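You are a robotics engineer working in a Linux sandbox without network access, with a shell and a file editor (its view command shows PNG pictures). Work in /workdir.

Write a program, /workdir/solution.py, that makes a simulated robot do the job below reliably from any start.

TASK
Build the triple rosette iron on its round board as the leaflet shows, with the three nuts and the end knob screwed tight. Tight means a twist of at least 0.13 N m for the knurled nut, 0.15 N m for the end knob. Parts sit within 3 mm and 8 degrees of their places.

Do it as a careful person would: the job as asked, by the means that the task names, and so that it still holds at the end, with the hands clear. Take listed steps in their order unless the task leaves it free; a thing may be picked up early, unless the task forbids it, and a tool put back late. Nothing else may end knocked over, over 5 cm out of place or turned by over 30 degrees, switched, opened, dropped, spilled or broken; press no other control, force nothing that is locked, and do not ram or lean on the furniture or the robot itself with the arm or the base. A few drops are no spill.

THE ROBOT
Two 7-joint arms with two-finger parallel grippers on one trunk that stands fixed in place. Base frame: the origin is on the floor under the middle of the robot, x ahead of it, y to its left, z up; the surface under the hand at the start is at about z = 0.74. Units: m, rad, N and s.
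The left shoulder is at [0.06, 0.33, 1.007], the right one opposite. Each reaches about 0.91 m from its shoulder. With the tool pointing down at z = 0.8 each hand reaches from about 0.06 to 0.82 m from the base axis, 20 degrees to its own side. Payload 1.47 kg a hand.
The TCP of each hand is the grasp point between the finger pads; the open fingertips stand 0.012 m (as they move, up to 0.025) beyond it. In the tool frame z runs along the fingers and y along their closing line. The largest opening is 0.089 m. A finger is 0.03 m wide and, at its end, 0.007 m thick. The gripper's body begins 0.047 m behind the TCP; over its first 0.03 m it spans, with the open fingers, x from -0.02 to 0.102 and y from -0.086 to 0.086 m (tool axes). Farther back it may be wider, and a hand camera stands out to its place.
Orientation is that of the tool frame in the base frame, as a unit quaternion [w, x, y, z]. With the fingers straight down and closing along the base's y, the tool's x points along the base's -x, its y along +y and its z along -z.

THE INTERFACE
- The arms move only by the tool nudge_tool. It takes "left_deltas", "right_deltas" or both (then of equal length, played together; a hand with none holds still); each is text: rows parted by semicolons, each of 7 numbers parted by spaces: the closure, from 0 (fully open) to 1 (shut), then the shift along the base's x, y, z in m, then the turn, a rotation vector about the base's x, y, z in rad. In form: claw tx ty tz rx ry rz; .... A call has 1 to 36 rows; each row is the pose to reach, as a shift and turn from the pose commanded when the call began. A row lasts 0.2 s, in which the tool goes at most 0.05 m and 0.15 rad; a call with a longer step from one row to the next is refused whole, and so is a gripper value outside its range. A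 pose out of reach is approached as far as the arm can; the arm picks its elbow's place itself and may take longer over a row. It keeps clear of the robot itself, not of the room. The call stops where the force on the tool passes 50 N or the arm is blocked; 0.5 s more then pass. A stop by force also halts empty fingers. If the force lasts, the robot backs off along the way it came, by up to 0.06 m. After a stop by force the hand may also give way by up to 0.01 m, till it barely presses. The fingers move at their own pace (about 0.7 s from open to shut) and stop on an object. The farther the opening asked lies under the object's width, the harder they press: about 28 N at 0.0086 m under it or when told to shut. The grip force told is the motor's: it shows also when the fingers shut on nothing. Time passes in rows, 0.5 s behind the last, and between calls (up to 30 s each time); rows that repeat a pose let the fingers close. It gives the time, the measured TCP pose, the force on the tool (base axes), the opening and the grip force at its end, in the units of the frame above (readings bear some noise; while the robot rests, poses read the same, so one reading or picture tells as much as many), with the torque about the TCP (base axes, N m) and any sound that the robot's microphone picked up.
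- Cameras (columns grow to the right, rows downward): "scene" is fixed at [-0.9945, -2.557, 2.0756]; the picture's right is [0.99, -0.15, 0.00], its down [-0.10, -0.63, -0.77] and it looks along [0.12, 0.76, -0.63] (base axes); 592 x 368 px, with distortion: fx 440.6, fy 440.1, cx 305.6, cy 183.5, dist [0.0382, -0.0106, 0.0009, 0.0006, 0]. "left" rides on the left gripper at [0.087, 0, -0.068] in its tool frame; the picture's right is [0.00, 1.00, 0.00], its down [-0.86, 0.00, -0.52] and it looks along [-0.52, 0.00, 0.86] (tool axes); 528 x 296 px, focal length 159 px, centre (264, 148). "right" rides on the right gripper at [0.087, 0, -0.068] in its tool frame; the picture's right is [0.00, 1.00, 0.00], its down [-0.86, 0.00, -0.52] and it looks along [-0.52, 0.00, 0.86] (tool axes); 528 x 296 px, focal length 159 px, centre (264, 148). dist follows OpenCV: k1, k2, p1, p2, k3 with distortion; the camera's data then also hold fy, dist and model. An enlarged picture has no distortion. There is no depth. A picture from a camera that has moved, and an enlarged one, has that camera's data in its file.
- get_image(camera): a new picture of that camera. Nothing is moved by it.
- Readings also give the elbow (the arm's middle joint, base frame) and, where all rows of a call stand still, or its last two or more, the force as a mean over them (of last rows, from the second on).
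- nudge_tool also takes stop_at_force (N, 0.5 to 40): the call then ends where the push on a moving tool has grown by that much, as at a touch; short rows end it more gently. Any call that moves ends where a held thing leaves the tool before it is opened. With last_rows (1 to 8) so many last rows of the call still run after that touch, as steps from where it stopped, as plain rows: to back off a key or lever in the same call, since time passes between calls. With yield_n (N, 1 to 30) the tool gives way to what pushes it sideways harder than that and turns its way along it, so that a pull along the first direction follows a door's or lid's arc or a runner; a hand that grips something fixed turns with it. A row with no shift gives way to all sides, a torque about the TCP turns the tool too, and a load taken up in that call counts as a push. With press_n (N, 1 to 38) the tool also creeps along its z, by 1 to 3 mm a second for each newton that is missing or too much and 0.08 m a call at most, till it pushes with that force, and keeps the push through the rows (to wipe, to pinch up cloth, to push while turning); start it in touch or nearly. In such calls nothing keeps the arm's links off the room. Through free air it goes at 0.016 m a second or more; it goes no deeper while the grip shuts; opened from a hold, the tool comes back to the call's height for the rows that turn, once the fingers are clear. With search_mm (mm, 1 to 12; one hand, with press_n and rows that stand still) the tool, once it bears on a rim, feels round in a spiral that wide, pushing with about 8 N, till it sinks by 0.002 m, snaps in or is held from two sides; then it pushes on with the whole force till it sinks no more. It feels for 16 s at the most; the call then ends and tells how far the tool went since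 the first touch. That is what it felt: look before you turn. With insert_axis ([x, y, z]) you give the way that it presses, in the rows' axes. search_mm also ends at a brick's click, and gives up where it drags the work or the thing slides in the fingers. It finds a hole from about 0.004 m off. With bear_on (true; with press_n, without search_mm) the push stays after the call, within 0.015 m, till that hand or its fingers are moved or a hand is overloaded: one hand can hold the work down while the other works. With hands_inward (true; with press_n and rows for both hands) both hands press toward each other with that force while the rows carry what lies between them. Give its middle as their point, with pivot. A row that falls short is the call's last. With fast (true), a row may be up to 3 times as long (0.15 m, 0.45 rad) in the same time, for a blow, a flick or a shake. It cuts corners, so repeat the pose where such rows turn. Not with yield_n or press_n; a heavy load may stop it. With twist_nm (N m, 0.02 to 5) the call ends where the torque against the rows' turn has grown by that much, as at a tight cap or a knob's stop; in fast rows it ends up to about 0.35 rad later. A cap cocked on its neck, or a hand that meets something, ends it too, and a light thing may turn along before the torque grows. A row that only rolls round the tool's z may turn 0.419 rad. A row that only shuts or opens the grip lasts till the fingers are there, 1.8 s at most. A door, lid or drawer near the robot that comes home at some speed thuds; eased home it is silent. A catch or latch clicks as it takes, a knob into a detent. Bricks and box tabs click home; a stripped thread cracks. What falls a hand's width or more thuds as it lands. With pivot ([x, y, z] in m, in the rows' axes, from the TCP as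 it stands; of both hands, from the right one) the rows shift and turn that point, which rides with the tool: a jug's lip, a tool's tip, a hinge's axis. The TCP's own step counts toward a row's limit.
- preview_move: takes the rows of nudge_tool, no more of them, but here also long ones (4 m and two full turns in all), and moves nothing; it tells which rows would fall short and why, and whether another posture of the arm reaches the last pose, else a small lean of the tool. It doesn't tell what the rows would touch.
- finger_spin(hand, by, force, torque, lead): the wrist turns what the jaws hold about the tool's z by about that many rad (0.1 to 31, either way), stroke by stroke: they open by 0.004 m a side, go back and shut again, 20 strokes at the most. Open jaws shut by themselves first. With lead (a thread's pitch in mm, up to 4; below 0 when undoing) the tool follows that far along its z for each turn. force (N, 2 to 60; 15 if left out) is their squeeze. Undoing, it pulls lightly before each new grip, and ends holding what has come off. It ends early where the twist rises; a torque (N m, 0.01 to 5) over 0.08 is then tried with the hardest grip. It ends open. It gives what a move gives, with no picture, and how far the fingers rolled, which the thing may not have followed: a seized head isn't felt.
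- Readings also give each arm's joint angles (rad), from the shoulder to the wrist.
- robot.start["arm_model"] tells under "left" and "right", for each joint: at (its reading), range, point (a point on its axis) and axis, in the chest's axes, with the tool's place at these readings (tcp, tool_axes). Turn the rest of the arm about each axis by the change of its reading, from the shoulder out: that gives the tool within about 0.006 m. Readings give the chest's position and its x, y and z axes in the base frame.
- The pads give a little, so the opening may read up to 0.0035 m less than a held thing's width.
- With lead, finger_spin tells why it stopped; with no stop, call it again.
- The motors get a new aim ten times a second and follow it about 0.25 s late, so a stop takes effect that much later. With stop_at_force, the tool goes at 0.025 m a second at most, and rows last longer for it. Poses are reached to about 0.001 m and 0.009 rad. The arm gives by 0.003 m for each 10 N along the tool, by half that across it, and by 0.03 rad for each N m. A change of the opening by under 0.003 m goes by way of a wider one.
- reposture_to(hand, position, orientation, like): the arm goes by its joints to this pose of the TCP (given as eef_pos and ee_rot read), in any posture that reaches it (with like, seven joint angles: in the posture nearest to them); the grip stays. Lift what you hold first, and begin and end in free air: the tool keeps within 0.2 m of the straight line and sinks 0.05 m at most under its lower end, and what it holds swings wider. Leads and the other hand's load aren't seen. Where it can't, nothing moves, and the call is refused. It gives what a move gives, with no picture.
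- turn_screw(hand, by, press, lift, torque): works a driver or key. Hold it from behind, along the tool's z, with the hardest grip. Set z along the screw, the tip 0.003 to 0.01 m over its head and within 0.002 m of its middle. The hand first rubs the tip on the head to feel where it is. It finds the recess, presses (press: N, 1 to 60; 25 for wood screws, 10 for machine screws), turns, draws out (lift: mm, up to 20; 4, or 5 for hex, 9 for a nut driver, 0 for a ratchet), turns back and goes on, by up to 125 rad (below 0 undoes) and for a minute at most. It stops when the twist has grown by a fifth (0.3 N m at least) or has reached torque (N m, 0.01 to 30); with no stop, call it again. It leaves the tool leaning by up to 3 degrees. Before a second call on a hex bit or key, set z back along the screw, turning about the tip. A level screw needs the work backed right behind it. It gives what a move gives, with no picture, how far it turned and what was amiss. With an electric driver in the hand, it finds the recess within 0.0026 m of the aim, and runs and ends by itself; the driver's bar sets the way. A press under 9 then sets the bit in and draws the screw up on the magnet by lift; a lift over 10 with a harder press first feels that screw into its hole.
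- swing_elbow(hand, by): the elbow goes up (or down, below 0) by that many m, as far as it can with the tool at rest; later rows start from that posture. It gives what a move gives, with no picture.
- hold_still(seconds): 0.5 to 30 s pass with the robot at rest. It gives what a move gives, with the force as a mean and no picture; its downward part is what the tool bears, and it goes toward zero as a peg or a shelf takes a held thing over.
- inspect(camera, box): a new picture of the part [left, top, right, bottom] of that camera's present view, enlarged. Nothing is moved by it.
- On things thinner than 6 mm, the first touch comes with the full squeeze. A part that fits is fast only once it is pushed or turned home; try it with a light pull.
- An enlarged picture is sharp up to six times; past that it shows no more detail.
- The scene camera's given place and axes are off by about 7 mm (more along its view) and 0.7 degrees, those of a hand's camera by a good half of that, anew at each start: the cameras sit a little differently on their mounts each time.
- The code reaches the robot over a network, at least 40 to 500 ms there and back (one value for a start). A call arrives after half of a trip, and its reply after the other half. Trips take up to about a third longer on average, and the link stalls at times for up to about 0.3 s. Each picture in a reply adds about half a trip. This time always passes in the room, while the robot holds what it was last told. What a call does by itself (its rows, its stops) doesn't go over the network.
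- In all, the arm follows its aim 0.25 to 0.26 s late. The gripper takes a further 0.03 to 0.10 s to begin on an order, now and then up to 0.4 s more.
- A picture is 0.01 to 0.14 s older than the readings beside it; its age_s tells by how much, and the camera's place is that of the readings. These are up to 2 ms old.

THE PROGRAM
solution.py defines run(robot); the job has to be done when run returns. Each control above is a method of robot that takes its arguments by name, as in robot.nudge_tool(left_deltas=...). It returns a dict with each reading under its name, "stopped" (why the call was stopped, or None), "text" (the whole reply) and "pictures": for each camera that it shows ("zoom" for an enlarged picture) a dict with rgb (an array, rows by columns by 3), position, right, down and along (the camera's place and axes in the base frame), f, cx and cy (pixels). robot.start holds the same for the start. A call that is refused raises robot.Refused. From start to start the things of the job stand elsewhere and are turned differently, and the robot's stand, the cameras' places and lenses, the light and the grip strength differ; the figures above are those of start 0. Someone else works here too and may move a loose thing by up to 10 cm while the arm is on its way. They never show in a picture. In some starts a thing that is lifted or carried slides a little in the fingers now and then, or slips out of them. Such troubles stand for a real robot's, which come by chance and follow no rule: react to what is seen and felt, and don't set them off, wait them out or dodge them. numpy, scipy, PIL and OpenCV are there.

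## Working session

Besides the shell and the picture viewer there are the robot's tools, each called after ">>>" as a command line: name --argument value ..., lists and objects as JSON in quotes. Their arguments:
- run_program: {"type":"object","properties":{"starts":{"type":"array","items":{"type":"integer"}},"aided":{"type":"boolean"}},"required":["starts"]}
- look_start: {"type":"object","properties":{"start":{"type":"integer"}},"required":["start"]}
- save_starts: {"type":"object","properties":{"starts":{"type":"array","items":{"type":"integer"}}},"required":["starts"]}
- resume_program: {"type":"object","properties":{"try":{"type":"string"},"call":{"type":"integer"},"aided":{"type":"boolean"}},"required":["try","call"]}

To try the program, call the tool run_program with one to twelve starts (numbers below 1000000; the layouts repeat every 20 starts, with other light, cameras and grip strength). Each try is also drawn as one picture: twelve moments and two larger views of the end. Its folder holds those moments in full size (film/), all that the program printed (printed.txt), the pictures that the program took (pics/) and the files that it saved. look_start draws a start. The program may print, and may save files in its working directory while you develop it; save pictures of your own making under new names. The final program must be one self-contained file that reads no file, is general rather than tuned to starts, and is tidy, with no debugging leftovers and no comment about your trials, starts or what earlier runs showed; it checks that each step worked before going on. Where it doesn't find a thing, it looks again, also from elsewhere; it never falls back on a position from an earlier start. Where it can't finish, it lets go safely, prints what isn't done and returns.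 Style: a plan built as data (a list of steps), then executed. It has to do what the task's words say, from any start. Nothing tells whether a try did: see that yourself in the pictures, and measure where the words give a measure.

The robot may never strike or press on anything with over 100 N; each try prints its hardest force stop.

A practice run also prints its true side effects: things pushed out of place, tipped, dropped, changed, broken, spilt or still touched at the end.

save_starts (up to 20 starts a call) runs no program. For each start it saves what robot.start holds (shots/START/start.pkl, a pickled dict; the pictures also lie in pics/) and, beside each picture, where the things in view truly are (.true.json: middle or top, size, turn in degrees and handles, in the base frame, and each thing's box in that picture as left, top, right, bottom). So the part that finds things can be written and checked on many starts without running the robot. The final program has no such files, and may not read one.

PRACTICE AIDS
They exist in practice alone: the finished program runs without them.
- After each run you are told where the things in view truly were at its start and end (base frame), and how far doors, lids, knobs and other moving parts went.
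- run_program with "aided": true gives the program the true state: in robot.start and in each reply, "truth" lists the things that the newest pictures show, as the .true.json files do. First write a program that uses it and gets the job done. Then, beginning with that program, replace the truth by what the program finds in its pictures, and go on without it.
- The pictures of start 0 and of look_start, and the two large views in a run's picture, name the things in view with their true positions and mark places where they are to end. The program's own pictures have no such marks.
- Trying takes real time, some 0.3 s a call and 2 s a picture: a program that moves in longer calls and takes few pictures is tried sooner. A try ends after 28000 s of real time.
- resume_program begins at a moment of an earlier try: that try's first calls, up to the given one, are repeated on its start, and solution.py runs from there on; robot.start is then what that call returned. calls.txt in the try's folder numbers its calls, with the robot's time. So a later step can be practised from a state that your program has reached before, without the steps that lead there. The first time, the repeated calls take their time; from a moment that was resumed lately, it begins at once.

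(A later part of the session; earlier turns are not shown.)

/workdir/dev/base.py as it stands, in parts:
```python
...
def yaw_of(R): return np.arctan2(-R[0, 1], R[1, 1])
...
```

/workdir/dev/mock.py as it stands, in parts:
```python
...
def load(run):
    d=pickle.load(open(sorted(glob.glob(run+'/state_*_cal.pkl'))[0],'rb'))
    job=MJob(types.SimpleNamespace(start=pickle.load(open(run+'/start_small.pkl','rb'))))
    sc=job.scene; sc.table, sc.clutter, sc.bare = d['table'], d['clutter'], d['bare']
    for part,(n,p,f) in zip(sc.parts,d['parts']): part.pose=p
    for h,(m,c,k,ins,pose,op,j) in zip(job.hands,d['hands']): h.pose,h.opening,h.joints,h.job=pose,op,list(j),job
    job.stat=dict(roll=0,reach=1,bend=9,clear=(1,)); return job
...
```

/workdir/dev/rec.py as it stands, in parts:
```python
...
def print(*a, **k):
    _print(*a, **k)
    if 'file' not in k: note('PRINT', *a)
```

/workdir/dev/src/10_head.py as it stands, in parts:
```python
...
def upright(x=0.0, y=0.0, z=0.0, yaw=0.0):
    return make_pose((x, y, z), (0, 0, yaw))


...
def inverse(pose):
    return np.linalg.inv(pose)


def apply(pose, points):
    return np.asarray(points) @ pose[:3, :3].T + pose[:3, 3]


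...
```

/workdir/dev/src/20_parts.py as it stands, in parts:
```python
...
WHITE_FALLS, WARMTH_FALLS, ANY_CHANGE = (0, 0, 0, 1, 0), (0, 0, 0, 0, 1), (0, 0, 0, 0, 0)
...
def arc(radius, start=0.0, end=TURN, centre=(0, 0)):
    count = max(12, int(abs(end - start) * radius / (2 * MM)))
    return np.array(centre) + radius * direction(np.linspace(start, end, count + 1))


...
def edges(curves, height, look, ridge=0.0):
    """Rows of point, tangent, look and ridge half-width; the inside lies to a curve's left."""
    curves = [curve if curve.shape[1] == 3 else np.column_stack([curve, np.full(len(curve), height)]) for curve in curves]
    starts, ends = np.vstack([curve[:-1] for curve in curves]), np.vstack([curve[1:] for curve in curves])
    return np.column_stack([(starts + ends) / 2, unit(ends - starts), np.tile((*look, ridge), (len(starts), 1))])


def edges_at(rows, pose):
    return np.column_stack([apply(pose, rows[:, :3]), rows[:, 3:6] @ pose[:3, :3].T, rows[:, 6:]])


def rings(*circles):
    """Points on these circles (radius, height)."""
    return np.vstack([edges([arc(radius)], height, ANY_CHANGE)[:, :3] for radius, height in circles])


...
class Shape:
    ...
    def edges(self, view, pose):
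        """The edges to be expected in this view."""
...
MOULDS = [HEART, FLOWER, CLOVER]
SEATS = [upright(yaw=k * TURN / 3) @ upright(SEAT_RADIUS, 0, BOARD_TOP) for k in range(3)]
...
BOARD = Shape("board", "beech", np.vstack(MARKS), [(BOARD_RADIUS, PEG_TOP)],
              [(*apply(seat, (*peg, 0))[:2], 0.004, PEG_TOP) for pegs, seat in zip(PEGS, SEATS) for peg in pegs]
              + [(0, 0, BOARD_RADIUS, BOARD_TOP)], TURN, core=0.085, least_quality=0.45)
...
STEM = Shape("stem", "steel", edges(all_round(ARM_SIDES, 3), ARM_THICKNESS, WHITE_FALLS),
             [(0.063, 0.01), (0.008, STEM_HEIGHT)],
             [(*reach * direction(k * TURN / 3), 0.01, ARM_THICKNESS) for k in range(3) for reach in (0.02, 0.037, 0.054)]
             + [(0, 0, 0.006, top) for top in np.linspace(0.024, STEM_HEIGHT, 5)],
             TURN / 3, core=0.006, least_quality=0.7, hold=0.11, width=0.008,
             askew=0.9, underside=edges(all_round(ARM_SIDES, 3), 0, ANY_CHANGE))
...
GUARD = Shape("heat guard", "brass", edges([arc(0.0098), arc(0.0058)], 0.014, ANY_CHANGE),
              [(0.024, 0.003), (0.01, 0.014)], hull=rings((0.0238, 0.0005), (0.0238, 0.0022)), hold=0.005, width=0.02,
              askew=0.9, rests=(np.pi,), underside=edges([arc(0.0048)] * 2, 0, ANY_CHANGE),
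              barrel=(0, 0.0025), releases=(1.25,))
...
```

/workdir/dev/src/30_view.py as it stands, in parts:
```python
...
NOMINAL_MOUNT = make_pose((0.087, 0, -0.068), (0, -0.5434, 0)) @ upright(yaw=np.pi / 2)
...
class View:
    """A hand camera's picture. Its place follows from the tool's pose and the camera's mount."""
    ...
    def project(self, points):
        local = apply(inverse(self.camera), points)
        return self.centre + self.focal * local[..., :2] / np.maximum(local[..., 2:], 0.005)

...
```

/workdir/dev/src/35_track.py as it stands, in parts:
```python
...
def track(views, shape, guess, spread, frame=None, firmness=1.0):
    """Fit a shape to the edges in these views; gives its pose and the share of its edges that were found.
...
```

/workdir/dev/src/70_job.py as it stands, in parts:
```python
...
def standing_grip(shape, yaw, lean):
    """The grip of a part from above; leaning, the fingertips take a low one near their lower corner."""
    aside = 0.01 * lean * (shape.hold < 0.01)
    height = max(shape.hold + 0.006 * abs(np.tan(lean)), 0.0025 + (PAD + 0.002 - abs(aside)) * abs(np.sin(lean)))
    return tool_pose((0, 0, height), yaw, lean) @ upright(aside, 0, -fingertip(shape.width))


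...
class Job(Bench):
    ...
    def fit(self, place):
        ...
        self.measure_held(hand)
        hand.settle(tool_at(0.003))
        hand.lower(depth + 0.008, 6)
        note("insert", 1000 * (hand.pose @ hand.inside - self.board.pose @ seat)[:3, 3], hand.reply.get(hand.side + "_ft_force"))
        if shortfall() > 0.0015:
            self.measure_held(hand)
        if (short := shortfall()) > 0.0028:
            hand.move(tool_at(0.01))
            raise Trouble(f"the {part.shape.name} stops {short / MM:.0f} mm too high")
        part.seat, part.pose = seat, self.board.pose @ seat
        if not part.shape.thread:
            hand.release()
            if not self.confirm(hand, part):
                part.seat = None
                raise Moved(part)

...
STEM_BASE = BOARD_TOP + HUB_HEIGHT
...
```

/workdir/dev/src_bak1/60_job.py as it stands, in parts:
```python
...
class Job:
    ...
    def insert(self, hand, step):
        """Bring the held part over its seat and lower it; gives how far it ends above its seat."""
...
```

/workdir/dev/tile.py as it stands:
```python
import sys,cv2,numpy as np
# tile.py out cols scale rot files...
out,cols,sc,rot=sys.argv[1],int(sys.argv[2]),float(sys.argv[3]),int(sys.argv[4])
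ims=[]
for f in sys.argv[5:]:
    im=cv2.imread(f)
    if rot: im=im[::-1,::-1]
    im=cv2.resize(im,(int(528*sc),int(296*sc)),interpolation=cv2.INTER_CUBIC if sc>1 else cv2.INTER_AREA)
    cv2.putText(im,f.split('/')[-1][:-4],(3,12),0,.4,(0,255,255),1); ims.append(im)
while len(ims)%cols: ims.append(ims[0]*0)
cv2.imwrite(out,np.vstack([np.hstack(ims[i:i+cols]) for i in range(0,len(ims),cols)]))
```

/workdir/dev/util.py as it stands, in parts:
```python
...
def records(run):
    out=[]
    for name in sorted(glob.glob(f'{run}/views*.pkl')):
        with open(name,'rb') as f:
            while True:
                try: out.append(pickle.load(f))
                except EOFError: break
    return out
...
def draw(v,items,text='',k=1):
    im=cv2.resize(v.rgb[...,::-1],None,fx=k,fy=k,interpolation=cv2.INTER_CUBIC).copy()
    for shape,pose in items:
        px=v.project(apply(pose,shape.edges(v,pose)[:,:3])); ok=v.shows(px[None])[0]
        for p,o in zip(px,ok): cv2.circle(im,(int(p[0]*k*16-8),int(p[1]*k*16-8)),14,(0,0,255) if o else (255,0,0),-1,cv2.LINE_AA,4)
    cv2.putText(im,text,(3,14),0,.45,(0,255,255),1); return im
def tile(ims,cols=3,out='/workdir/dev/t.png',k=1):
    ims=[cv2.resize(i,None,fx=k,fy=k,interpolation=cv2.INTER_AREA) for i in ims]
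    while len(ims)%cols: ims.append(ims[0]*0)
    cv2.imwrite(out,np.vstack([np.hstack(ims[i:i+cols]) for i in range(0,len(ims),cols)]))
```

View /workdir/dev/t.png

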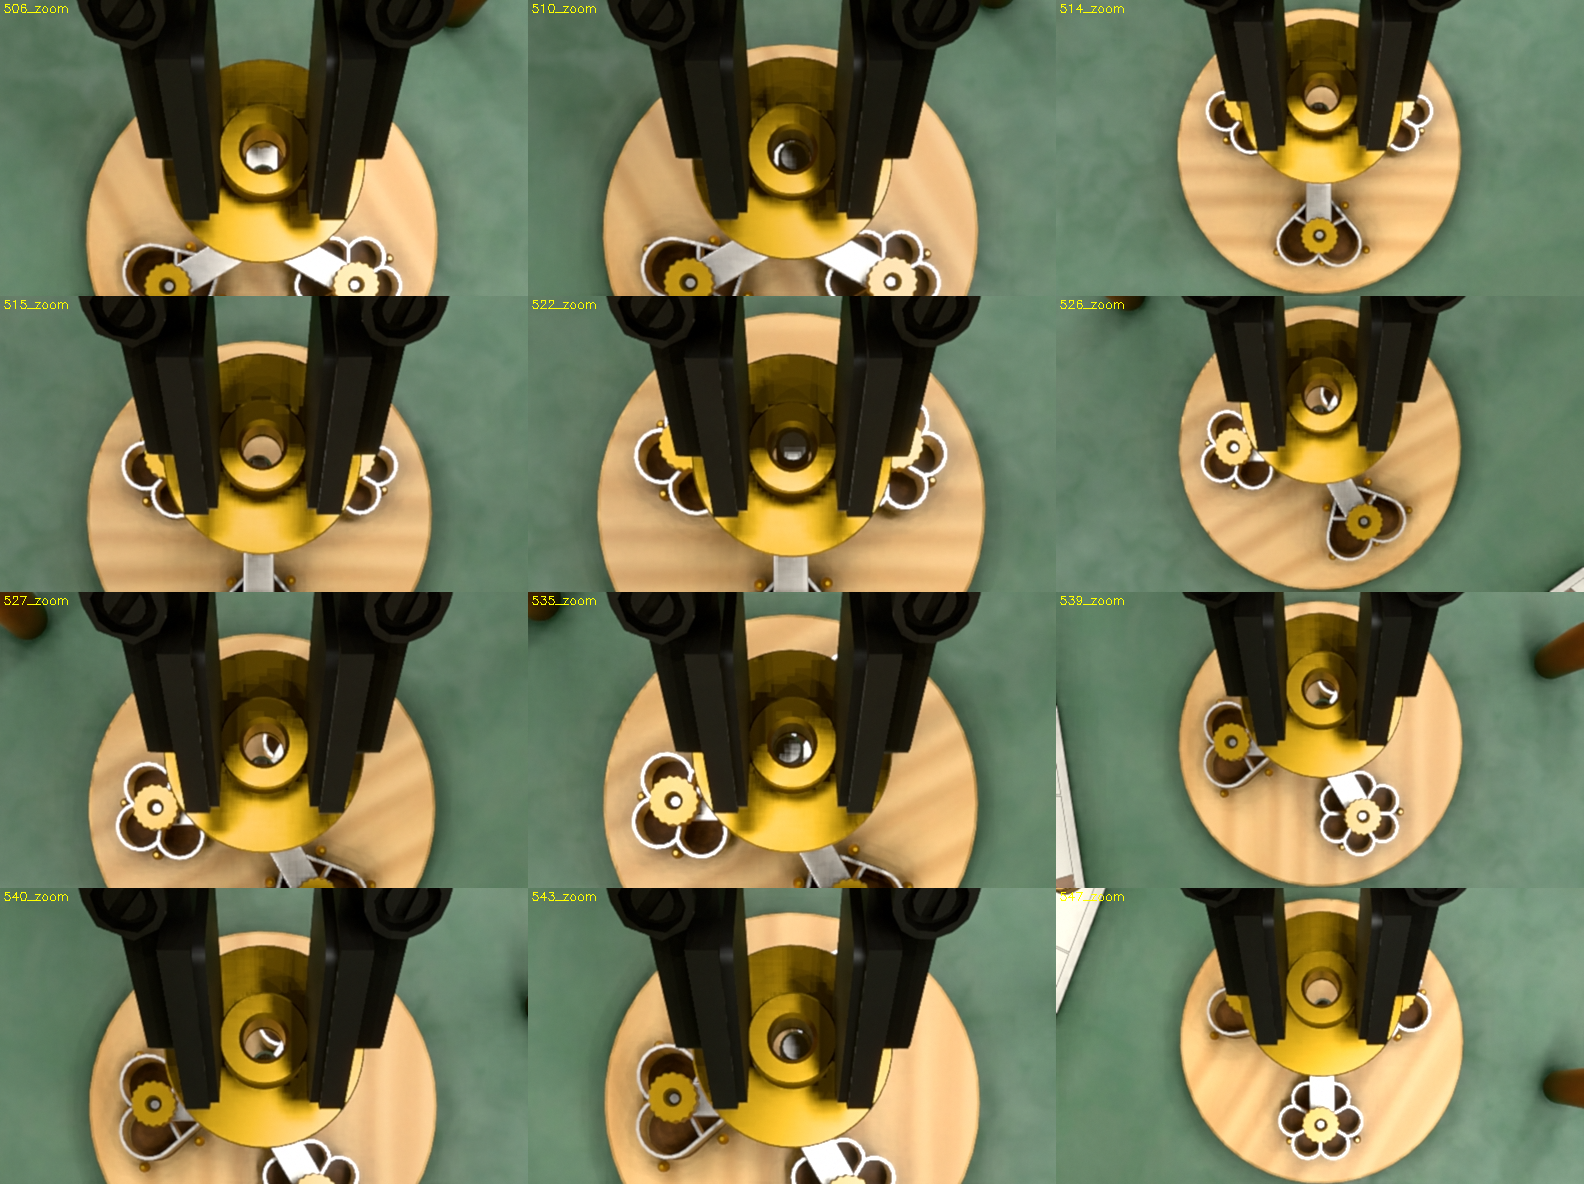

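```bash
cd /workdir/dev; cat > pv.py <<'E'
from util import *
import cv2
def picview(run,n,opening=0.02):
    j=json.load(open(f'{run}/pics/{n:03d}_zoom.json')); rgb=cv2.imread(f'{run}/pics/{n:03d}_zoom.png')[...,::-1]
    cam=np.eye(4); R=np.array([j['right'],j['down'],j['along']]).T; cam[:3,:3]=Rotation.from_matrix(R).as_matrix(); cam[:3,3]=j['position']
    h=types.SimpleNamespace(pose=cam@inverse(NOMINAL_MOUNT),opening=opening,mount=NOMINAL_MOUNT,side='r')
    v=View(dict(rgb=rgb,f=j['f'],cx=j['cx'],cy=j['cy']),h); v.index=n; return v
E
cat > x1.py <<'E'
from pv import *
run='../runs/036_start400'
board=upright(0.582,0.017,0.74,np.radians(-1))
rows=np.vstack([edges_at(m.rows,s) for m,s in zip(MOULDS,SEATS)]+[edges_at(STEM.rows,upright(z=STEM_BASE)),edges([arc(0.0995)],0.020,ANY_CHANGE)])
B=replace(BOARD,rows=rows); ims=[]
for n in (495,502,505,506,510,514,515,522,526,527,535,539,540,543,547,548,555,560,561,568,572,573,578,582,583):
    v=picview(run,n)
    lean=np.arcsin(v.tool[2,0]); g=v.tool@inverse(standing_grip(GUARD,0,0.55))
    p,q=track([v],GUARD,g,(0.004,0.004,0.008,0.05,0.05,0))
    p,q=track([v],GUARD,p,(0.001,0.001,0.003,0.1,0.1,0))
    try: b,qb=track([v],B,board,(0.008,0.008,0.012,0.02,0.02,0.05))
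    except Trouble: b,qb=board,0
    ins=inverse(v.tool)@p; rel=inverse(b)@p
    print(n,round(lean,3),round(q,2),1000*ins[:3,3],ins[:3,2],'|',round(qb,2),1000*rel[:3,3],rel[:2,2])
    ims.append(draw(v,[(GUARD,p),(B,b)],str(n))[::-1,::-1])
tile([ims[i] for i in (0,1,4,7,10,13)],2)
E
python x1.py
```

```text
495 0.556 0.97 [-22.436  -0.367  48.409] [ 0.533 -0.003 -0.846] | 0 [  49.813 -346.018   -5.642] [ 0.001 -0.006]
502 0.556 0.96 [-14.699  -0.405  35.236] [ 0.537 -0.005 -0.844] | 0 [  48.641 -346.338   -5.467] [ 0.003 -0.011]
505 0.554 0.87 [-13.662  -0.441  34.341] [ 0.53  -0.015 -0.848] | 0.64 [  0.402   2.948 212.676] [-0.008  0.021]
506 0.554 0.95 [-13.711  -0.495  34.362] [ 0.53  -0.018 -0.848] | 0.48 [  1.603   2.113 212.707] [-0.006  0.016]
510 0.556 0.94 [-14.112  -0.533  33.992] [ 0.564 -0.016 -0.826] | 0.52 [  1.537   1.78  187.625] [0.017 0.052]
514 0.6 0.91 [-15.05   -0.448  34.651] [ 0.571 -0.003 -0.821] | 0.78 [  0.07    1.083 211.155] [0.008 0.003]
515 0.6 0.97 [-15.099  -0.436  34.665] [ 0.57  -0.001 -0.822] | 0.71 [ -1.165   2.215 211.012] [0.001 0.006]
522 0.605 0.97 [-15.187  -0.437  34.616] [ 0.576 -0.008 -0.817] | 0.75 [ -1.396   0.811 176.495] [-0.     0.013]
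526 0.612 0.97 [-15.06   -0.551  34.567] [ 0.574  0.002 -0.819] | 0.68 [ -3.799   1.689 212.766] [-0.021  0.004]
527 0.612 0.97 [-15.101  -0.508  34.567] [ 0.574 -0.002 -0.819] | 0.55 [ -3.598   1.973 212.305] [-0.017  0.009]
535 0.609 0.96 [-15.074  -0.531  34.521] [ 0.577 -0.    -0.817] | 0.55 [ -2.191   1.384 187.574] [-0.012  0.005]
539 0.611 0.91 [-15.36  -0.65  34.66] [ 0.582 -0.006 -0.813] | 0.69 [ -5.002   2.077 211.147] [-0.027  0.024]
540 0.611 0.95 [-15.418  -0.585  34.682] [ 0.582 -0.007 -0.813] | 0.64 [ -1.942   2.369 210.886] [-0.015  0.026]
543 0.611 0.98 [-15.353  -0.652  34.52 ] [ 0.584 -0.006 -0.812] | 0.6 [ -2.375   2.014 186.575] [-0.019  0.026]
547 0.618 0.92 [-15.668  -0.542  34.842] [ 0.586 -0.001 -0.811] | 0.82 [ -3.392   2.998 211.433] [-0.025  0.024]
548 0.618 0.93 [-15.611  -0.528  34.755] [ 0.586  0.    -0.811] | 0.78 [ -1.607   2.649 211.557] [-0.016  0.022]
555 0.627 0.95 [-15.546  -0.548  34.679] [ 0.584  0.001 -0.811] | 0.77 [ -0.568   2.942 187.029] [-0.004  0.013]
560 0.622 0.96 [-15.631  -0.493  34.649] [ 0.582  0.008 -0.813] | 0.6 [ -2.433   0.093 211.973] [-0.022 -0.   ]
561 0.622 0.95 [-15.47   -0.449  34.484] [ 0.582  0.014 -0.813] | 0.46 [ -4.189   0.409 211.767] [-0.035 -0.002]
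568 0.625 0.96 [-15.5    -0.41   34.464] [ 0.584  0.008 -0.812] | 0.52 [ -4.595   0.734 176.315] [-0.04  -0.004]
572 0.62 0.92 [-15.698  -0.508  34.587] [ 0.584 -0.002 -0.812] | 0.78 [ -3.538   2.605 212.046] [-0.015  0.01 ]
573 0.62 0.95 [-15.688  -0.44   34.575] [ 0.583 -0.004 -0.812] | 0.71 [ -3.564   2.371 211.755] [-0.015  0.012]
578 0.622 0.95 [-15.676  -0.459  34.112] [ 0.602 -0.004 -0.799] | 0.73 [ -1.094   1.051 186.966] [0.014 0.008]
582 0.632 0.98 [-15.749  -0.594  34.192] [ 0.602  0.003 -0.799] | 0.68 [ -2.554   1.524 212.453] [-0.009 -0.006]
583 0.632 0.98 [-15.717  -0.606  34.154] [ 0.601  0.004 -0.799] | 0.54 [ -2.296   1.933 212.095] [-0.009 -0.004]
```

View /workdir/dev/t.png

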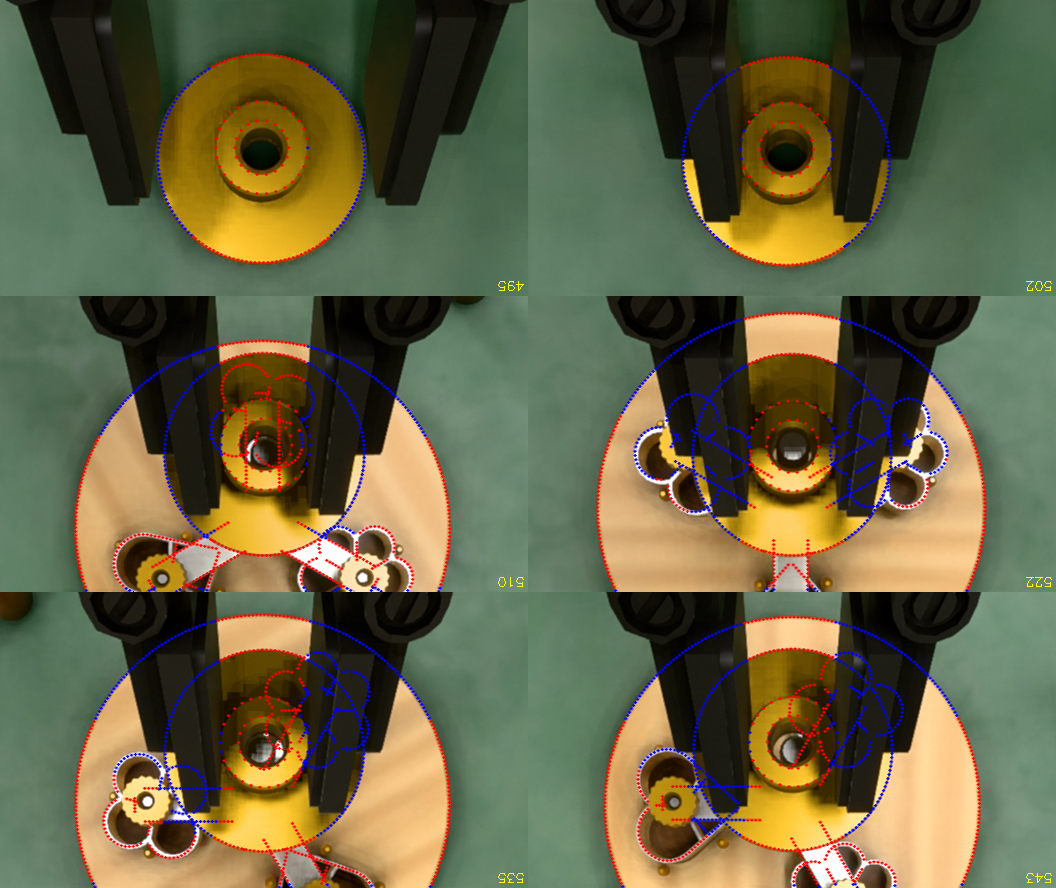

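```bash
cd /workdir/runs; grep -h "too high" */printed.txt | sed 's/.*: the //; s/ mm too high//' | sort | uniq -c; grep -l "too high" */printed.txt | tr '\n' ' '; echo; grep -h "grasp heat" 0{24,26,31}*/log.txt | awk '{print $(NF-1)}' | sort | uniq -c; cd ../dev; cat > x2.py <<'E'
from pv import *
run='../runs/036_start400'
board=upright(0.582,0.017,0.74,np.radians(-1))
rows=np.vstack([edges_at(m.rows,s) for m,s in zip(MOULDS,SEATS)]+[edges_at(STEM.rows,upright(z=STEM_BASE))])
B=replace(BOARD,rows=rows); R=replace(BOARD,rows=np.vstack([rows,edges([arc(0.0995)],0.020,ANY_CHANGE)]))
for n in (505,514,526,539,547,560,572,582,604,628):
    v=picview(run,n)
    b,qb=track([v],R,board,(0.008,0.008,0.012,0.0,0.0,0.05))
    c,q=track([v],B,b,(0.003,0.003,0,0,0,0.039))
    print(n,round(qb,2),round(q,2),1000*(c-b)[:2,3],round(np.degrees(yaw_of(c)),1),round(np.degrees(yaw_of(b)),1))
E
python x2.py; python - <<'E'
import sys; sys.path.insert(0,'/workdir/dev')
from util import *
r=records('/workdir/runs/035_start337'); print(r[-1]['truth'][0])
E
```

```text
      1 heat guard stops 100
      2 heat guard stops 101
      2 heat guard stops 102
      2 heat guard stops 90
      1 stem stops 14
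036_start400/printed.txt 036_start409/printed.txt 
      9 0.55
      9 2.0944
      1 2.3562
      2 3.4034
      2 3.927
      1 4.1888
      2 4.4506
      1 4.9742
505 0.64 0.48 [ 0.034 -0.223] -2.5 -2.6
514 0.79 0.57 [-0.062 -0.017] -2.5 -2.5
526 0.66 0.47 [ 0.655 -0.134] -2.2 -2.2
539 0.64 0.52 [ 0.873 -0.487] -2.2 -2.6
547 0.71 0.65 [ 0.973 -0.589] -2.2 -2.5
560 0.56 0.38 [0.667 0.   ] -2.1 -1.8
572 0.75 0.56 [ 0.683 -0.38 ] -2.0 -2.3
582 0.65 0.45 [ 0.752 -0.073] -2.1 -2.1
604 0.72 0.57 [ 0.174 -0.165] -2.0 -2.0
628 0.5 0.52 [ 0.138 -0.293] -1.2 -1.3
{'name': 'rosette board', 'centre': [0.545, -0.074, 0.754], 'size': [0.2, 0.2, 0.029], 'yaw': -79.0, 'tilt': 0, 'foot_top_z': [0.74, 0.769]}
```

```bash
cd /workdir/dev; cat > x3.py <<'E'
from pv import *
run='../runs/036_start400'; ims=[]
for n in (510,522,535,543,555,568,578,583):
    v=picview(run,n)
    g=v.tool@inverse(standing_grip(GUARD,0,0.55))
    p,q=track([v],GUARD,g,(0.004,0.004,0.008,0.05,0.05,0))
    p,q=track([v],GUARD,p,(0.001,0.001,0.003,0.1,0.1,0))
    c=v.project(p[:3,3]).astype(int); k=4
    im=cv2.resize(v.rgb[c[1]-40:c[1]+40,c[0]-40:c[0]+40,::-1],None,fx=k,fy=k,interpolation=cv2.INTER_CUBIC)
    im=(255*(im/255)**0.6).astype(np.uint8)
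    for px in v.project(apply(p,rings((0.0044,0)))): cv2.circle(im,tuple(((px-c+40)*k).astype(int)),1,(0,0,255),-1)
    print(n,v.tool[:3,3],yaw_of(v.tool),1000*p[:3,3],p[:2,2]); ims.append(im)
tile(ims,4)
E
python x3.py
```

```text
510 [0.577 0.009 0.96 ] -2.1403770556539894 [579.565  14.665 923.205] [0.011 0.045]
522 [0.572 0.016 0.949] 3.096897798727046 [579.527  16.481 911.988] [0.009 0.005]
535 [0.575 0.022 0.96 ] 2.579831904194542 [581.123  18.569 923.107] [ 0.006 -0.001]
543 [0.583 0.007 0.959] -1.6054615584219638 [582.142  13.763 922.123] [-0.003  0.013]
555 [0.588 0.008 0.96 ] -1.0862757542074704 [583.74   14.397 922.776] [ 0.005 -0.001]
568 [0.578 0.026 0.949] 2.060510857267425 [581.694  19.281 911.745] [-0.013 -0.006]
578 [0.573 0.017 0.959] 3.099977173340663 [580.14   17.274 922.28 ] [0.023 0.002]
583 [0.575 0.022 0.984] 2.5834767996288064 [581.595  18.54  947.602] [ 0.008 -0.011]
```

View /workdir/dev/t.png

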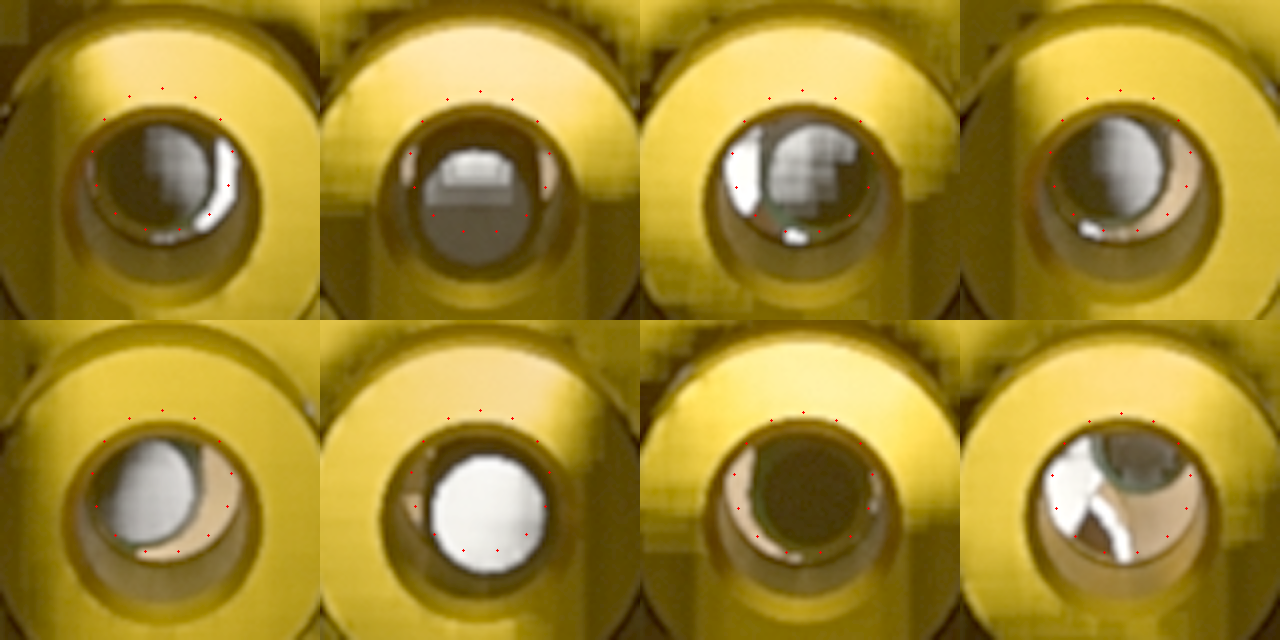

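```bash
cd /workdir; P=runs/036_start405/pics; python dev/tile.py dev/t.png 6 0.5 1 $(ls $P/*zoom.png | sed -n '27,62p'); P=runs/036_start404/pics; python dev/tile.py dev/m0.png 6 0.5 1 $(ls $P/*zoom.png | sed -n '45,74p'); sed -n 1,40p runs/036_start410/calls.txt | tr '\n' ';'
```

```text
1 1.5 s nudge_tool;2 3.5 s nudge_tool;3 7.8 s nudge_tool;4 11.6 s nudge_tool;5 11.9 s inspect;6 12.4 s inspect;7 15.2 s nudge_tool;8 15.5 s inspect;9 16.0 s inspect;10 18.8 s nudge_tool;11 19.1 s inspect;12 19.6 s inspect;13 22.6 s nudge_tool;14 27.1 s nudge_tool;15 27.4 s inspect;16 27.9 s inspect;17 30.7 s nudge_tool;18 31.0 s inspect;19 31.5 s inspect;20 34.3 s nudge_tool;21 34.6 s inspect;22 35.1 s inspect;23 36.9 s nudge_tool;24 38.5 s nudge_tool;25 40.1 s nudge_tool;26 41.2 s swing_elbow;27 44.3 s nudge_tool;28 47.9 s reposture_to;29 51.8 s nudge_tool;30 56.2 s nudge_tool;31 56.5 s inspect;32 57.0 s inspect;33 59.8 s nudge_tool;34 60.1 s inspect;35 60.6 s inspect;36 63.5 s nudge_tool;37 63.8 s inspect;38 64.2 s inspect;39 67.3 s nudge_tool;40 71.7 s nudge_tool;
```

View /workdir/dev/t.png

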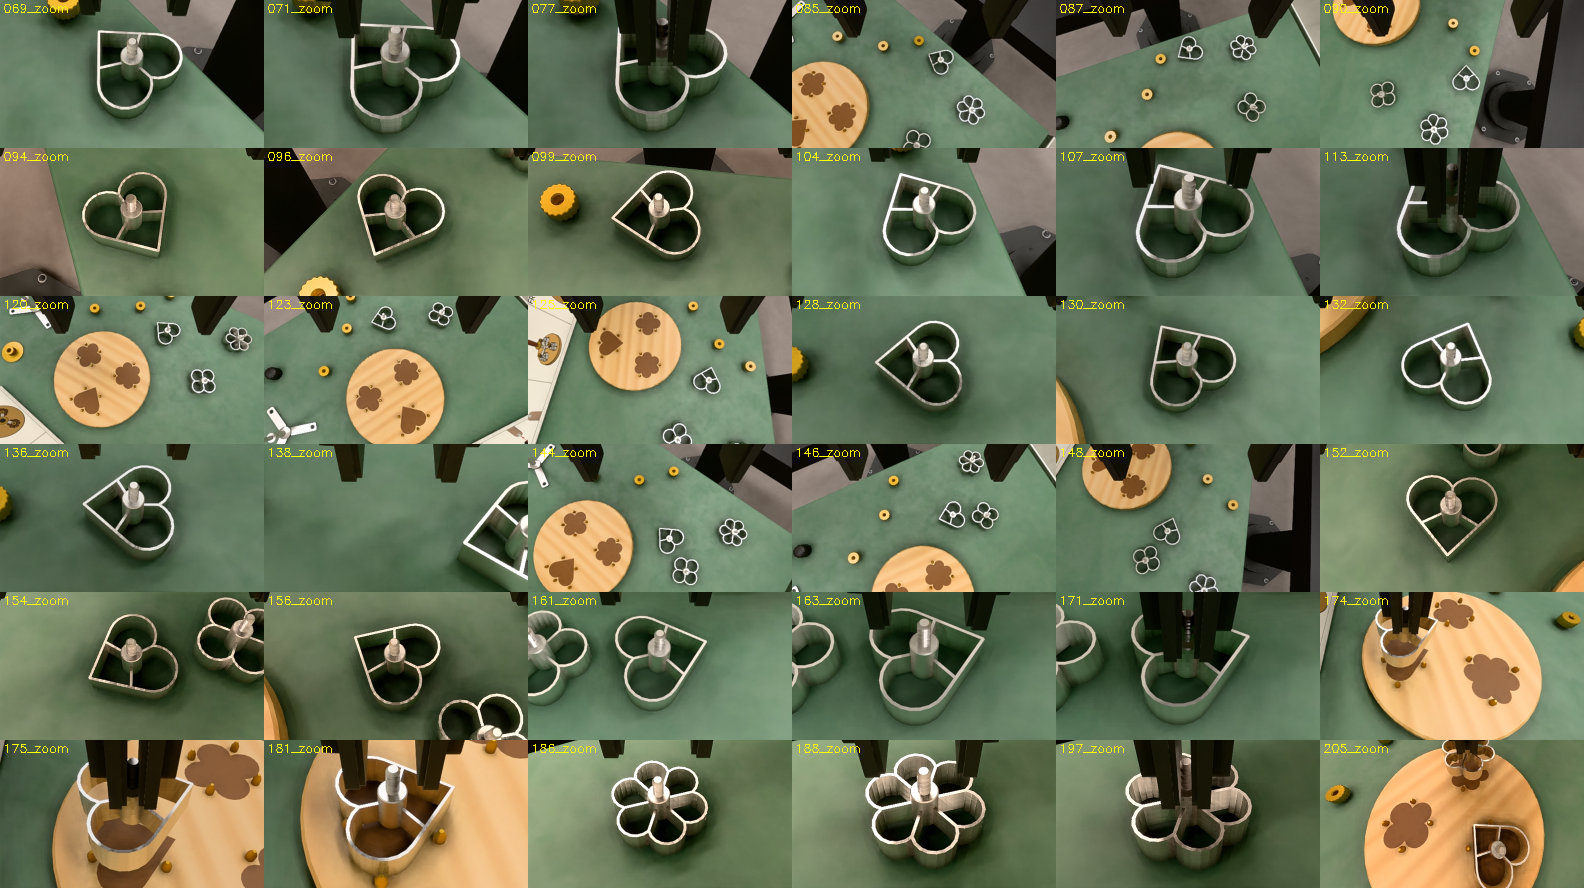

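View /workdir/dev/m0.png

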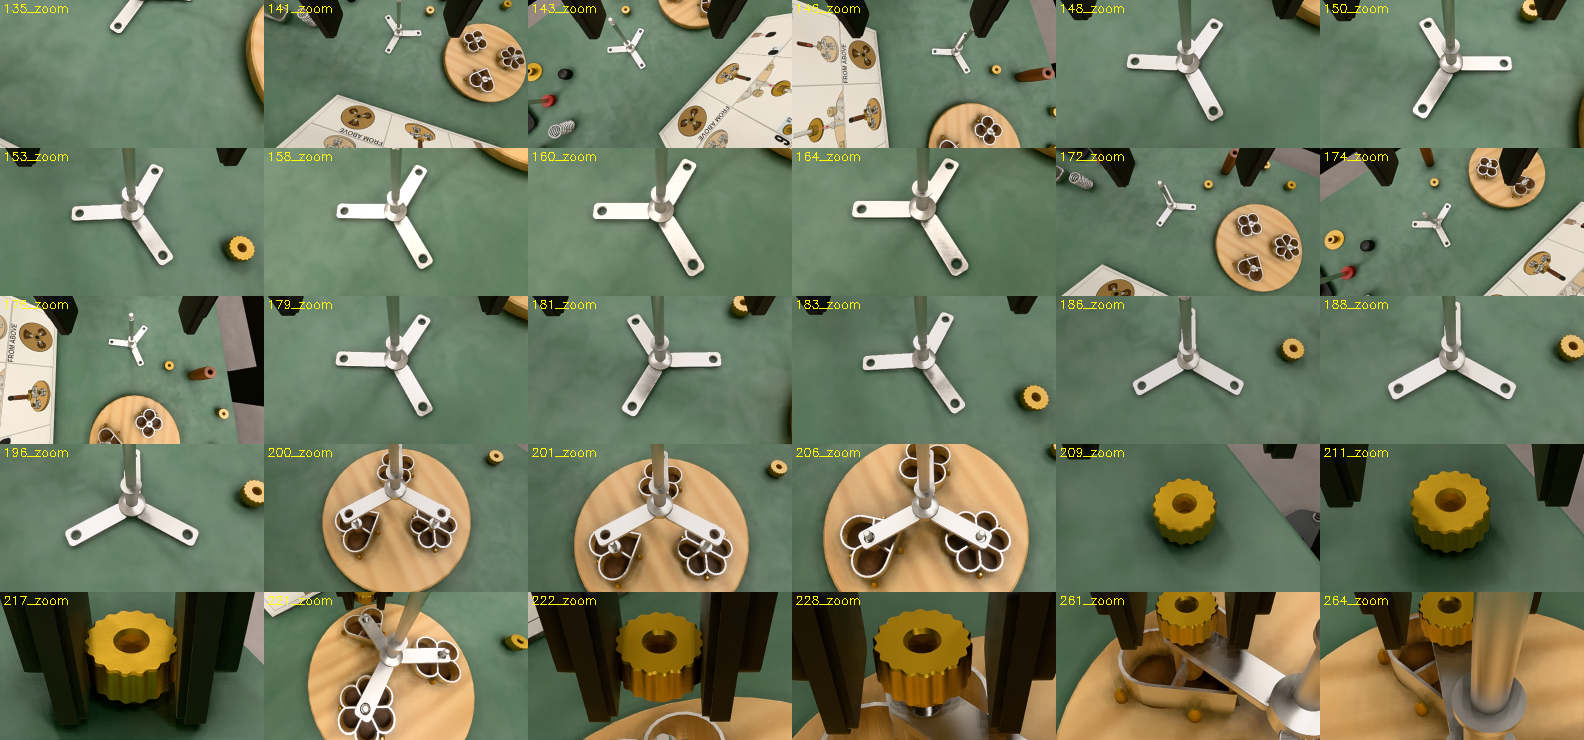

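```bash
cd /workdir/dev; awk -F'[][ ]' '$2>=290 && $2<=400' ../runs/035_start330/log.txt | cut -c1-190 | grep -v "trace\|locate" | head -50; cat tx.py; python tx.py ../runs/035_start330 right 270-316 | cut -c1-200
```

```text
[298 668s] found again 92 nut 0.0 [0.4405 0.0734 0.7403]
[298 668s] CHECK nut 0 [(0, [0.44, 0.073, 0.747])] r 0.1956 z 0.0
[298 668s] grasp nut right -2.8798 -0.0 0.0225
[302 689s] measure 95 nut 0.9141 [ 0.4105 -0.2317  0.7403] 0.0 0.4044
[304 692s] measure 96 nut 0.9375 [ 0.4102 -0.2316  0.7403] 0.0 0.3281
[307 698s] grip 0.0225 23.0 [ 1.4015 -0.2473  0.0524]
[308 698s] measure 97 nut 0.9691 [ 0.4104 -0.2322  0.7403] 0.0 0.6808
[309 705s] TROUBLE screw a nut tight on the heart mould's stud: the right hand falls short
[309 705s] UNWIND right [3.065, -1.166, -1.574, 0.946, -1.244, 1.805, -1.852]
[311 707s] unwound [ 0.6398 -0.0287  0.9834] [3.065, -1.127, -1.632, 0.939, -1.175, 1.78, -1.868]
[312 708s] TROUBLE screw a nut tight on the heart mould's stud: the right hand falls short
[312 708s] UNWIND right [3.058, -1.129, -1.63, 0.948, -1.176, 1.775, -1.88]
[314 710s] unwound [ 0.6407 -0.0294  0.9877] [3.067, -1.122, -1.63, 0.93, -1.176, 1.784, -1.887]
[315 711s] TROUBLE screw a nut tight on the heart mould's stud: the right hand falls short
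[315 711s] UNWIND right [3.067, -1.124, -1.63, 0.93, -1.176, 1.784, -1.894]
[317 713s] unwound [ 0.6403 -0.0314  0.9917] [3.053, -1.105, -1.644, 0.951, -1.155, 1.768, -1.892]
[318 714s] TROUBLE screw a nut tight on the heart mould's stud: the right hand falls short
[318 714s] UNWIND right [3.058, -1.119, -1.621, 0.939, -1.178, 1.78, -1.899]
[320 716s] unwound [ 0.641  -0.031   0.9943] [3.061, -1.115, -1.623, 0.93, -1.175, 1.785, -1.904]
[321 717s] TROUBLE screw a nut tight on the heart mould's stud: the right hand falls short
[321 717s] UNWIND right [3.061, -1.114, -1.623, 0.93, -1.175, 1.785, -1.904]
[323 719s] unwound [ 0.6413 -0.0319  0.998 ] [3.067, -1.089, -1.667, 0.922, -1.131, 1.772, -1.916]
[324 720s] TROUBLE screw a nut tight on the heart mould's stud: the right hand falls short
[324 720s] UNWIND right [3.061, -1.114, -1.618, 0.925, -1.176, 1.791, -1.915]
[326 722s] unwound [ 0.6416 -0.032   1.0023] [3.072, -1.086, -1.662, 0.911, -1.133, 1.778, -1.93]
[327 723s] TROUBLE screw a nut tight on the heart mould's stud: the right hand falls short
[327 723s] UNWIND right [3.058, -1.086, -1.655, 0.923, -1.129, 1.772, -1.934]
[329 726s] unwound [ 0.6424 -0.0338  1.0064] [3.067, -1.082, -1.656, 0.906, -1.129, 1.78, -1.941]
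[330 726s] TROUBLE screw a nut tight on the heart mould's stud: the right hand falls short
[330 726s] UNWIND right [3.061, -1.107, -1.604, 0.908, -1.176, 1.801, -1.932]
[332 729s] unwound [ 0.6415 -0.0342  1.0105] [3.06, -1.101, -1.602, 0.911, -1.175, 1.801, -1.937]
[333 730s] TROUBLE screw a nut tight on the heart mould's stud: the right hand falls short
[333 730s] UNWIND right [3.061, -1.101, -1.602, 0.909, -1.175, 1.803, -1.937]
[335 732s] unwound [ 0.6422 -0.0355  1.0135] [3.068, -1.068, -1.662, 0.897, -1.119, 1.784, -1.955]
[336 733s] TROUBLE screw a nut tight on the heart mould's stud: the right hand falls short
[336 733s] UNWIND right [3.067, -1.082, -1.635, 0.895, -1.143, 1.796, -1.958]
[338 736s] unwound [ 0.6421 -0.0354  1.0167] [3.058, -1.065, -1.653, 0.909, -1.121, 1.778, -1.958]
[339 737s] TROUBLE screw a nut tight on the heart mould's stud: the right hand falls short
[339 737s] GAVEUP it went wrong too often
[339 737s] set aside nut [ 0.6    -0.27    0.7403]
[339 737s] UNWIND right [3.058, -1.089, -1.606, 0.906, -1.168, 1.801, -1.95]
[342 754s] unwound [ 0.48   -0.3304  1.0993] [0.014, -0.19, -0.014, 1.864, 0.0, 1.471, -0.002]
[344 763s] stopped stopped in row 9 (right hand): the force on the tool changed by as much as was asked; the commanded pose now lies on the row's line, as far along as t
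[346 771s] CASE nut
[346 771s] grasp nut left 2.4852 -0.0 0.0225
[349 778s] measure 98 nut 0.9424 [0.4405 0.0735 0.7403] 2.4852 0.0658
[351 781s] measure 99 nut 0.9531 [0.4402 0.0737 0.7403] 2.4852 0.3839
[358 794s] grip 0.0227 22.9 [ 0.1383 -0.5766 -0.9476]
[359 794s] measure 100 nut 0.9542 [0.4397 0.0737 0.7403] 2.4852 0.4366
[360 797s] DROP nut [-0.0393  0.0634  0.1406]
import sys,re
t=open(sys.argv[1]+'/texts.txt').read(); side=sys.argv[2]
C={int(m.split()[0]):m for m in re.split(r'^#',t,flags=re.M)[1:]}
for a in sys.argv[3:]:
    lo,hi=(a.split('-')*2)[:2]
    for i in range(int(lo),int(hi)+1):
        m=C[i]
        if side+'_eef_pos' not in m or (side+'_deltas' not in m and 'reposture' not in m): continue
        g=lambda k:re.search(side+'_'+k+r': (\[.*?\])',m).group(1)
        extra=[l for l in m.split('\n')[1:] if 'reach' in l or 'blocked' in l or 'limit' in l]
        print(i,g('eef_pos'),g('joint angles'),g('elbow'),' '.join(extra)[:330])
285 [0.2788, -0.4813, 1.1004] [1.37, -1.518, -0.538, 2.115, -0.808, 2.356, -0.866] [0.0275, -0.6189, 1.0679] 
300 [0.4081, -0.2329, 0.8202] [1.784, -1.108, -1.456, 2.513, -1.201, 1.267, 0.869] [0.1661, -0.5745, 1.1445] 
301 [0.4081, -0.2329, 0.8202] [1.785, -1.108, -1.456, 2.513, -1.201, 1.267, 0.869] [0.1661, -0.5745, 1.1445] 
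303 [0.4113, -0.231, 0.7919] [1.833, -1.103, -1.557, 2.51, -1.272, 1.21, 0.883] [0.1759, -0.5684, 1.1384] 
305 [0.4105, -0.2315, 0.7926] [1.82, -1.103, -1.552, 2.52, -1.278, 1.203, 0.892] [0.1746, -0.5714, 1.1402] 
306 [0.4116, -0.2318, 0.7678] [1.862, -1.126, -1.639, 2.508, -1.342, 1.176, 0.901] [0.1846, -0.5729, 1.1271] 
307 [0.4116, -0.2318, 0.7678] [1.862, -1.126, -1.639, 2.508, -1.342, 1.176, 0.901] [0.1846, -0.5729, 1.1271] 
309 [0.6398, -0.0266, 0.9782] [3.065, -1.166, -1.574, 0.946, -1.244, 1.805, -1.852] [0.3361, -0.2995, 1.1209] right hand out of reach, approached as far as the arm can: row 24 (row 24: joint 1 at its 
311 [0.6398, -0.0287, 0.9834] [3.065, -1.127, -1.632, 0.939, -1.175, 1.78, -1.868] [0.3289, -0.2989, 1.1327] right hand out of reach, approached as far as the arm can: row 1 (row 1: joint 1 at its end
312 [0.6407, -0.0295, 0.9831] [3.058, -1.129, -1.63, 0.948, -1.176, 1.775, -1.88] [0.331, -0.2996, 1.1311] right hand out of reach, approached as far as the arm can: row 1 (row 1: joint 1 at its end (
314 [0.6407, -0.0294, 0.9877] [3.067, -1.122, -1.63, 0.93, -1.176, 1.784, -1.887] [0.3283, -0.2964, 1.1282] right hand out of reach, approached as far as the arm can: row 1 (row 1: joint 1 at its end 
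315 [0.6407, -0.0295, 0.9877] [3.067, -1.124, -1.63, 0.93, -1.176, 1.784, -1.894] [0.3299, -0.2989, 1.131] right hand out of reach, approached as far as the arm can: row 1 (row 1: joint 1 at its end (
```

```bash
cd /workdir/dev; grep -A24 "^#310 " ../runs/035_start330/texts.txt | grep -v "^left\|chest" | cut -c1-420 | head -16; grep -A24 "^#309 " ../runs/035_start330/texts.txt | grep reach | cut -c1-600; grep -h -A14 "swing_elbow" ../runs/03[345]*/texts.txt | grep -i "elbow" | grep -v "_elbow" | cut -c1-150 | sed 's/[0-9.]\+/N/g' | sort | uniq -c; python tx.py ../runs/035_start330 right 1-286 | cut -c1-130 | awk 'NR%4==0' | head -40; python - <<'E'
import pickle
s=pickle.load(open('/workdir/shots/0/start.pkl','rb'))
import numpy as np
for side in ('left','right'):
    m=s['arm_model'][side]; print(np.round(m['range'],2).tolist()); print(np.round(m['axis'],2).tolist())
E
```

```text
#310 swing_elbow {'hand': 'right', 'by': 0.3} 
 t: 705.8
right_eef_pos: [0.6401, -0.0272, 0.9783]
right_ee_rot: [0.001, 0.191, 0.982, 0.0]
right_ft_force: [-0.5, 0.9, 0.1]
right_torque: [-0.01, 0.02, 0.0]
right_width: 0.0221
right_grip_force: 22.3
right_joint angles: [3.063, -1.134, -1.635, 0.948, -1.178, 1.772, -1.862]
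right_elbow: [0.3282, -0.3004, 1.1273]
right hand out of reach, approached as far as the arm can: row 1
#311 nudge_tool {'right_deltas': '..000 0.00000; 0.84814 -0.16000 -0.30290 0.12199 0.00000 0.00000 0.00000'} 
 t: 706.7
right hand out of reach, approached as far as the arm can: row 24 (row 24: joint 1 at its end (1 is at the shoulder); short by 0.017 m and 0.14 rad)
17 [0.5198, -0.3407, 1.0702] [0.824, -0.07, -0.984, 1.815, 0.288, 1.424, -1.775] [0.0997, -0.3539, 1.2999] 
28 [0.5239, -0.0262, 0.8505] [1.871, 1.396, -1.545, 1.866, 1.038, 1.148, 0.852] [0.0252, -0.0389, 1.057] 
36 [0.6454, -0.0109, 0.9062] [1.035, 1.042, -1.11, 1.061, 0.887, 1.482, -1.726] [0.2362, -0.1257, 1.1359] 
121 [0.6428, -0.0465, 0.9883] [1.346, 1.176, -1.614, 1.281, 0.976, 1.452, 0.703] [0.1733, -0.0796, 1.1222] 
129 [0.7017, -0.0145, 0.9254] [0.747, 1.136, -1.054, 0.7, 1.054, 1.56, -1.265] [0.2927, -0.1733, 1.1059] 
135 [0.727, 0.0028, 0.8186] [1.168, 1.393, -1.312, 1.148, 1.171, 1.0, 0.047] [0.2215, -0.0825, 1.0444] 
140 [0.7247, 0.0033, 0.8184] [1.178, 1.389, -1.311, 1.162, 1.169, 0.997, 0.045] [0.2186, -0.0821, 1.0485] 
145 [0.582, -0.0745, 0.8437] [1.735, 1.677, -1.593, 1.714, 0.939, 1.157, 1.11] [0.0673, -0.0325, 0.9763] 
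152 [0.5826, -0.0737, 0.8212] [1.138, 0.712, -0.504, 1.738, -0.66, 0.962, 2.1] [0.1795, -0.1343, 1.1985] 
156 [0.5836, -0.0733, 0.8107] [1.127, 0.737, -0.496, 1.726, -0.649, 0.953, 2.105] [0.1821, -0.1349, 1.1943] 
162 [0.6455, -0.2589, 0.9218] [0.283, 0.443, -0.197, 1.593, 0.094, 1.11, -0.033] [0.2299, -0.2912, 1.2535] 
168 [0.6025, -0.0351, 0.9562] [0.525, 0.527, -0.038, 1.353, 0.024, 1.267, 0.122] [0.2252, -0.2364, 1.2342] 
174 [0.6033, -0.0349, 0.919] [0.524, 0.546, -0.035, 1.433, 0.023, 1.162, 0.122] [0.2297, -0.2328, 1.2282] 
193 [0.2797, -0.4796, 1.0992] [0.271, -0.869, -0.492, 2.241, -0.374, 1.702, -1.684] [-0.1203, -0.4061, 1.2299] 
200 [0.5815, -0.0065, 0.9878] [0.267, 0.365, 0.222, 1.587, 0.272, 1.056, -1.253] [0.2035, -0.2774, 1.2643] 
208 [0.5159, -0.0319, 0.8408] [0.464, 0.401, 0.124, 1.894, -0.059, 0.857, -0.082] [0.2021, -0.2509, 1.2546] 
214 [0.5155, -0.0302, 0.8135] [0.504, 0.445, 0.082, 1.918, -0.045, 0.78, -0.079] [0.2116, -0.2416, 1.2467] 
218 [0.515, -0.0311, 0.789] [0.511, 0.489, 0.077, 1.93, -0.063, 0.723, -0.073] [0.2188, -0.2378, 1.2415] 
223 [0.4498, 0.0597, 0.7679] [0.661, 0.553, 0.136, 1.902, -0.12, 0.691, 0.086] [0.2114, -0.2051, 1.2282] 
242 [0.4518, 0.0558, 0.8196] [0.428, 0.438, 0.312, 1.962, 0.105, 0.709, 1.761] [0.2074, -0.2438, 1.251] 
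248 [0.4511, 0.055, 0.7699] [0.454, 0.536, 0.286, 1.977, 0.082, 0.595, 1.761] [0.2267, -0.2333, 1.233] 
254 [0.4404, 0.0797, 0.9603] [1.285, 0.923, -0.241, 0.979, -0.675, 1.948, 2.176] [0.1467, -0.0816, 1.1424] 
[[-3.05, 3.05], [-2.02, 2.06], [-3.05, 3.05], [-0.05, 3.16], [-3.05, 3.05], [-1.66, 3.11], [-3.05, 3.05]]
[[0.0, 0.0, -1.0], [0.62, 0.78, 0.0], [0.24, -0.19, -0.95], [0.4, 0.91, -0.08], [-0.85, 0.4, 0.35], [0.43, 0.9, 0.0], [0.0, -0.0, 1.0]]
[[-3.05, 3.05], [-2.02, 2.06], [-3.05, 3.05], [-0.05, 3.16], [-3.05, 3.05], [-1.66, 3.11], [-3.05, 3.05]]
[[0.0, 0.0, 1.0], [-0.99, 0.13, 0.0], [-0.05, -0.39, 0.92], [-0.56, 0.78, 0.3], [0.75, 0.62, -0.22], [-0.64, 0.77, -0.0], [0.0, 0.0, -1.0]]
```

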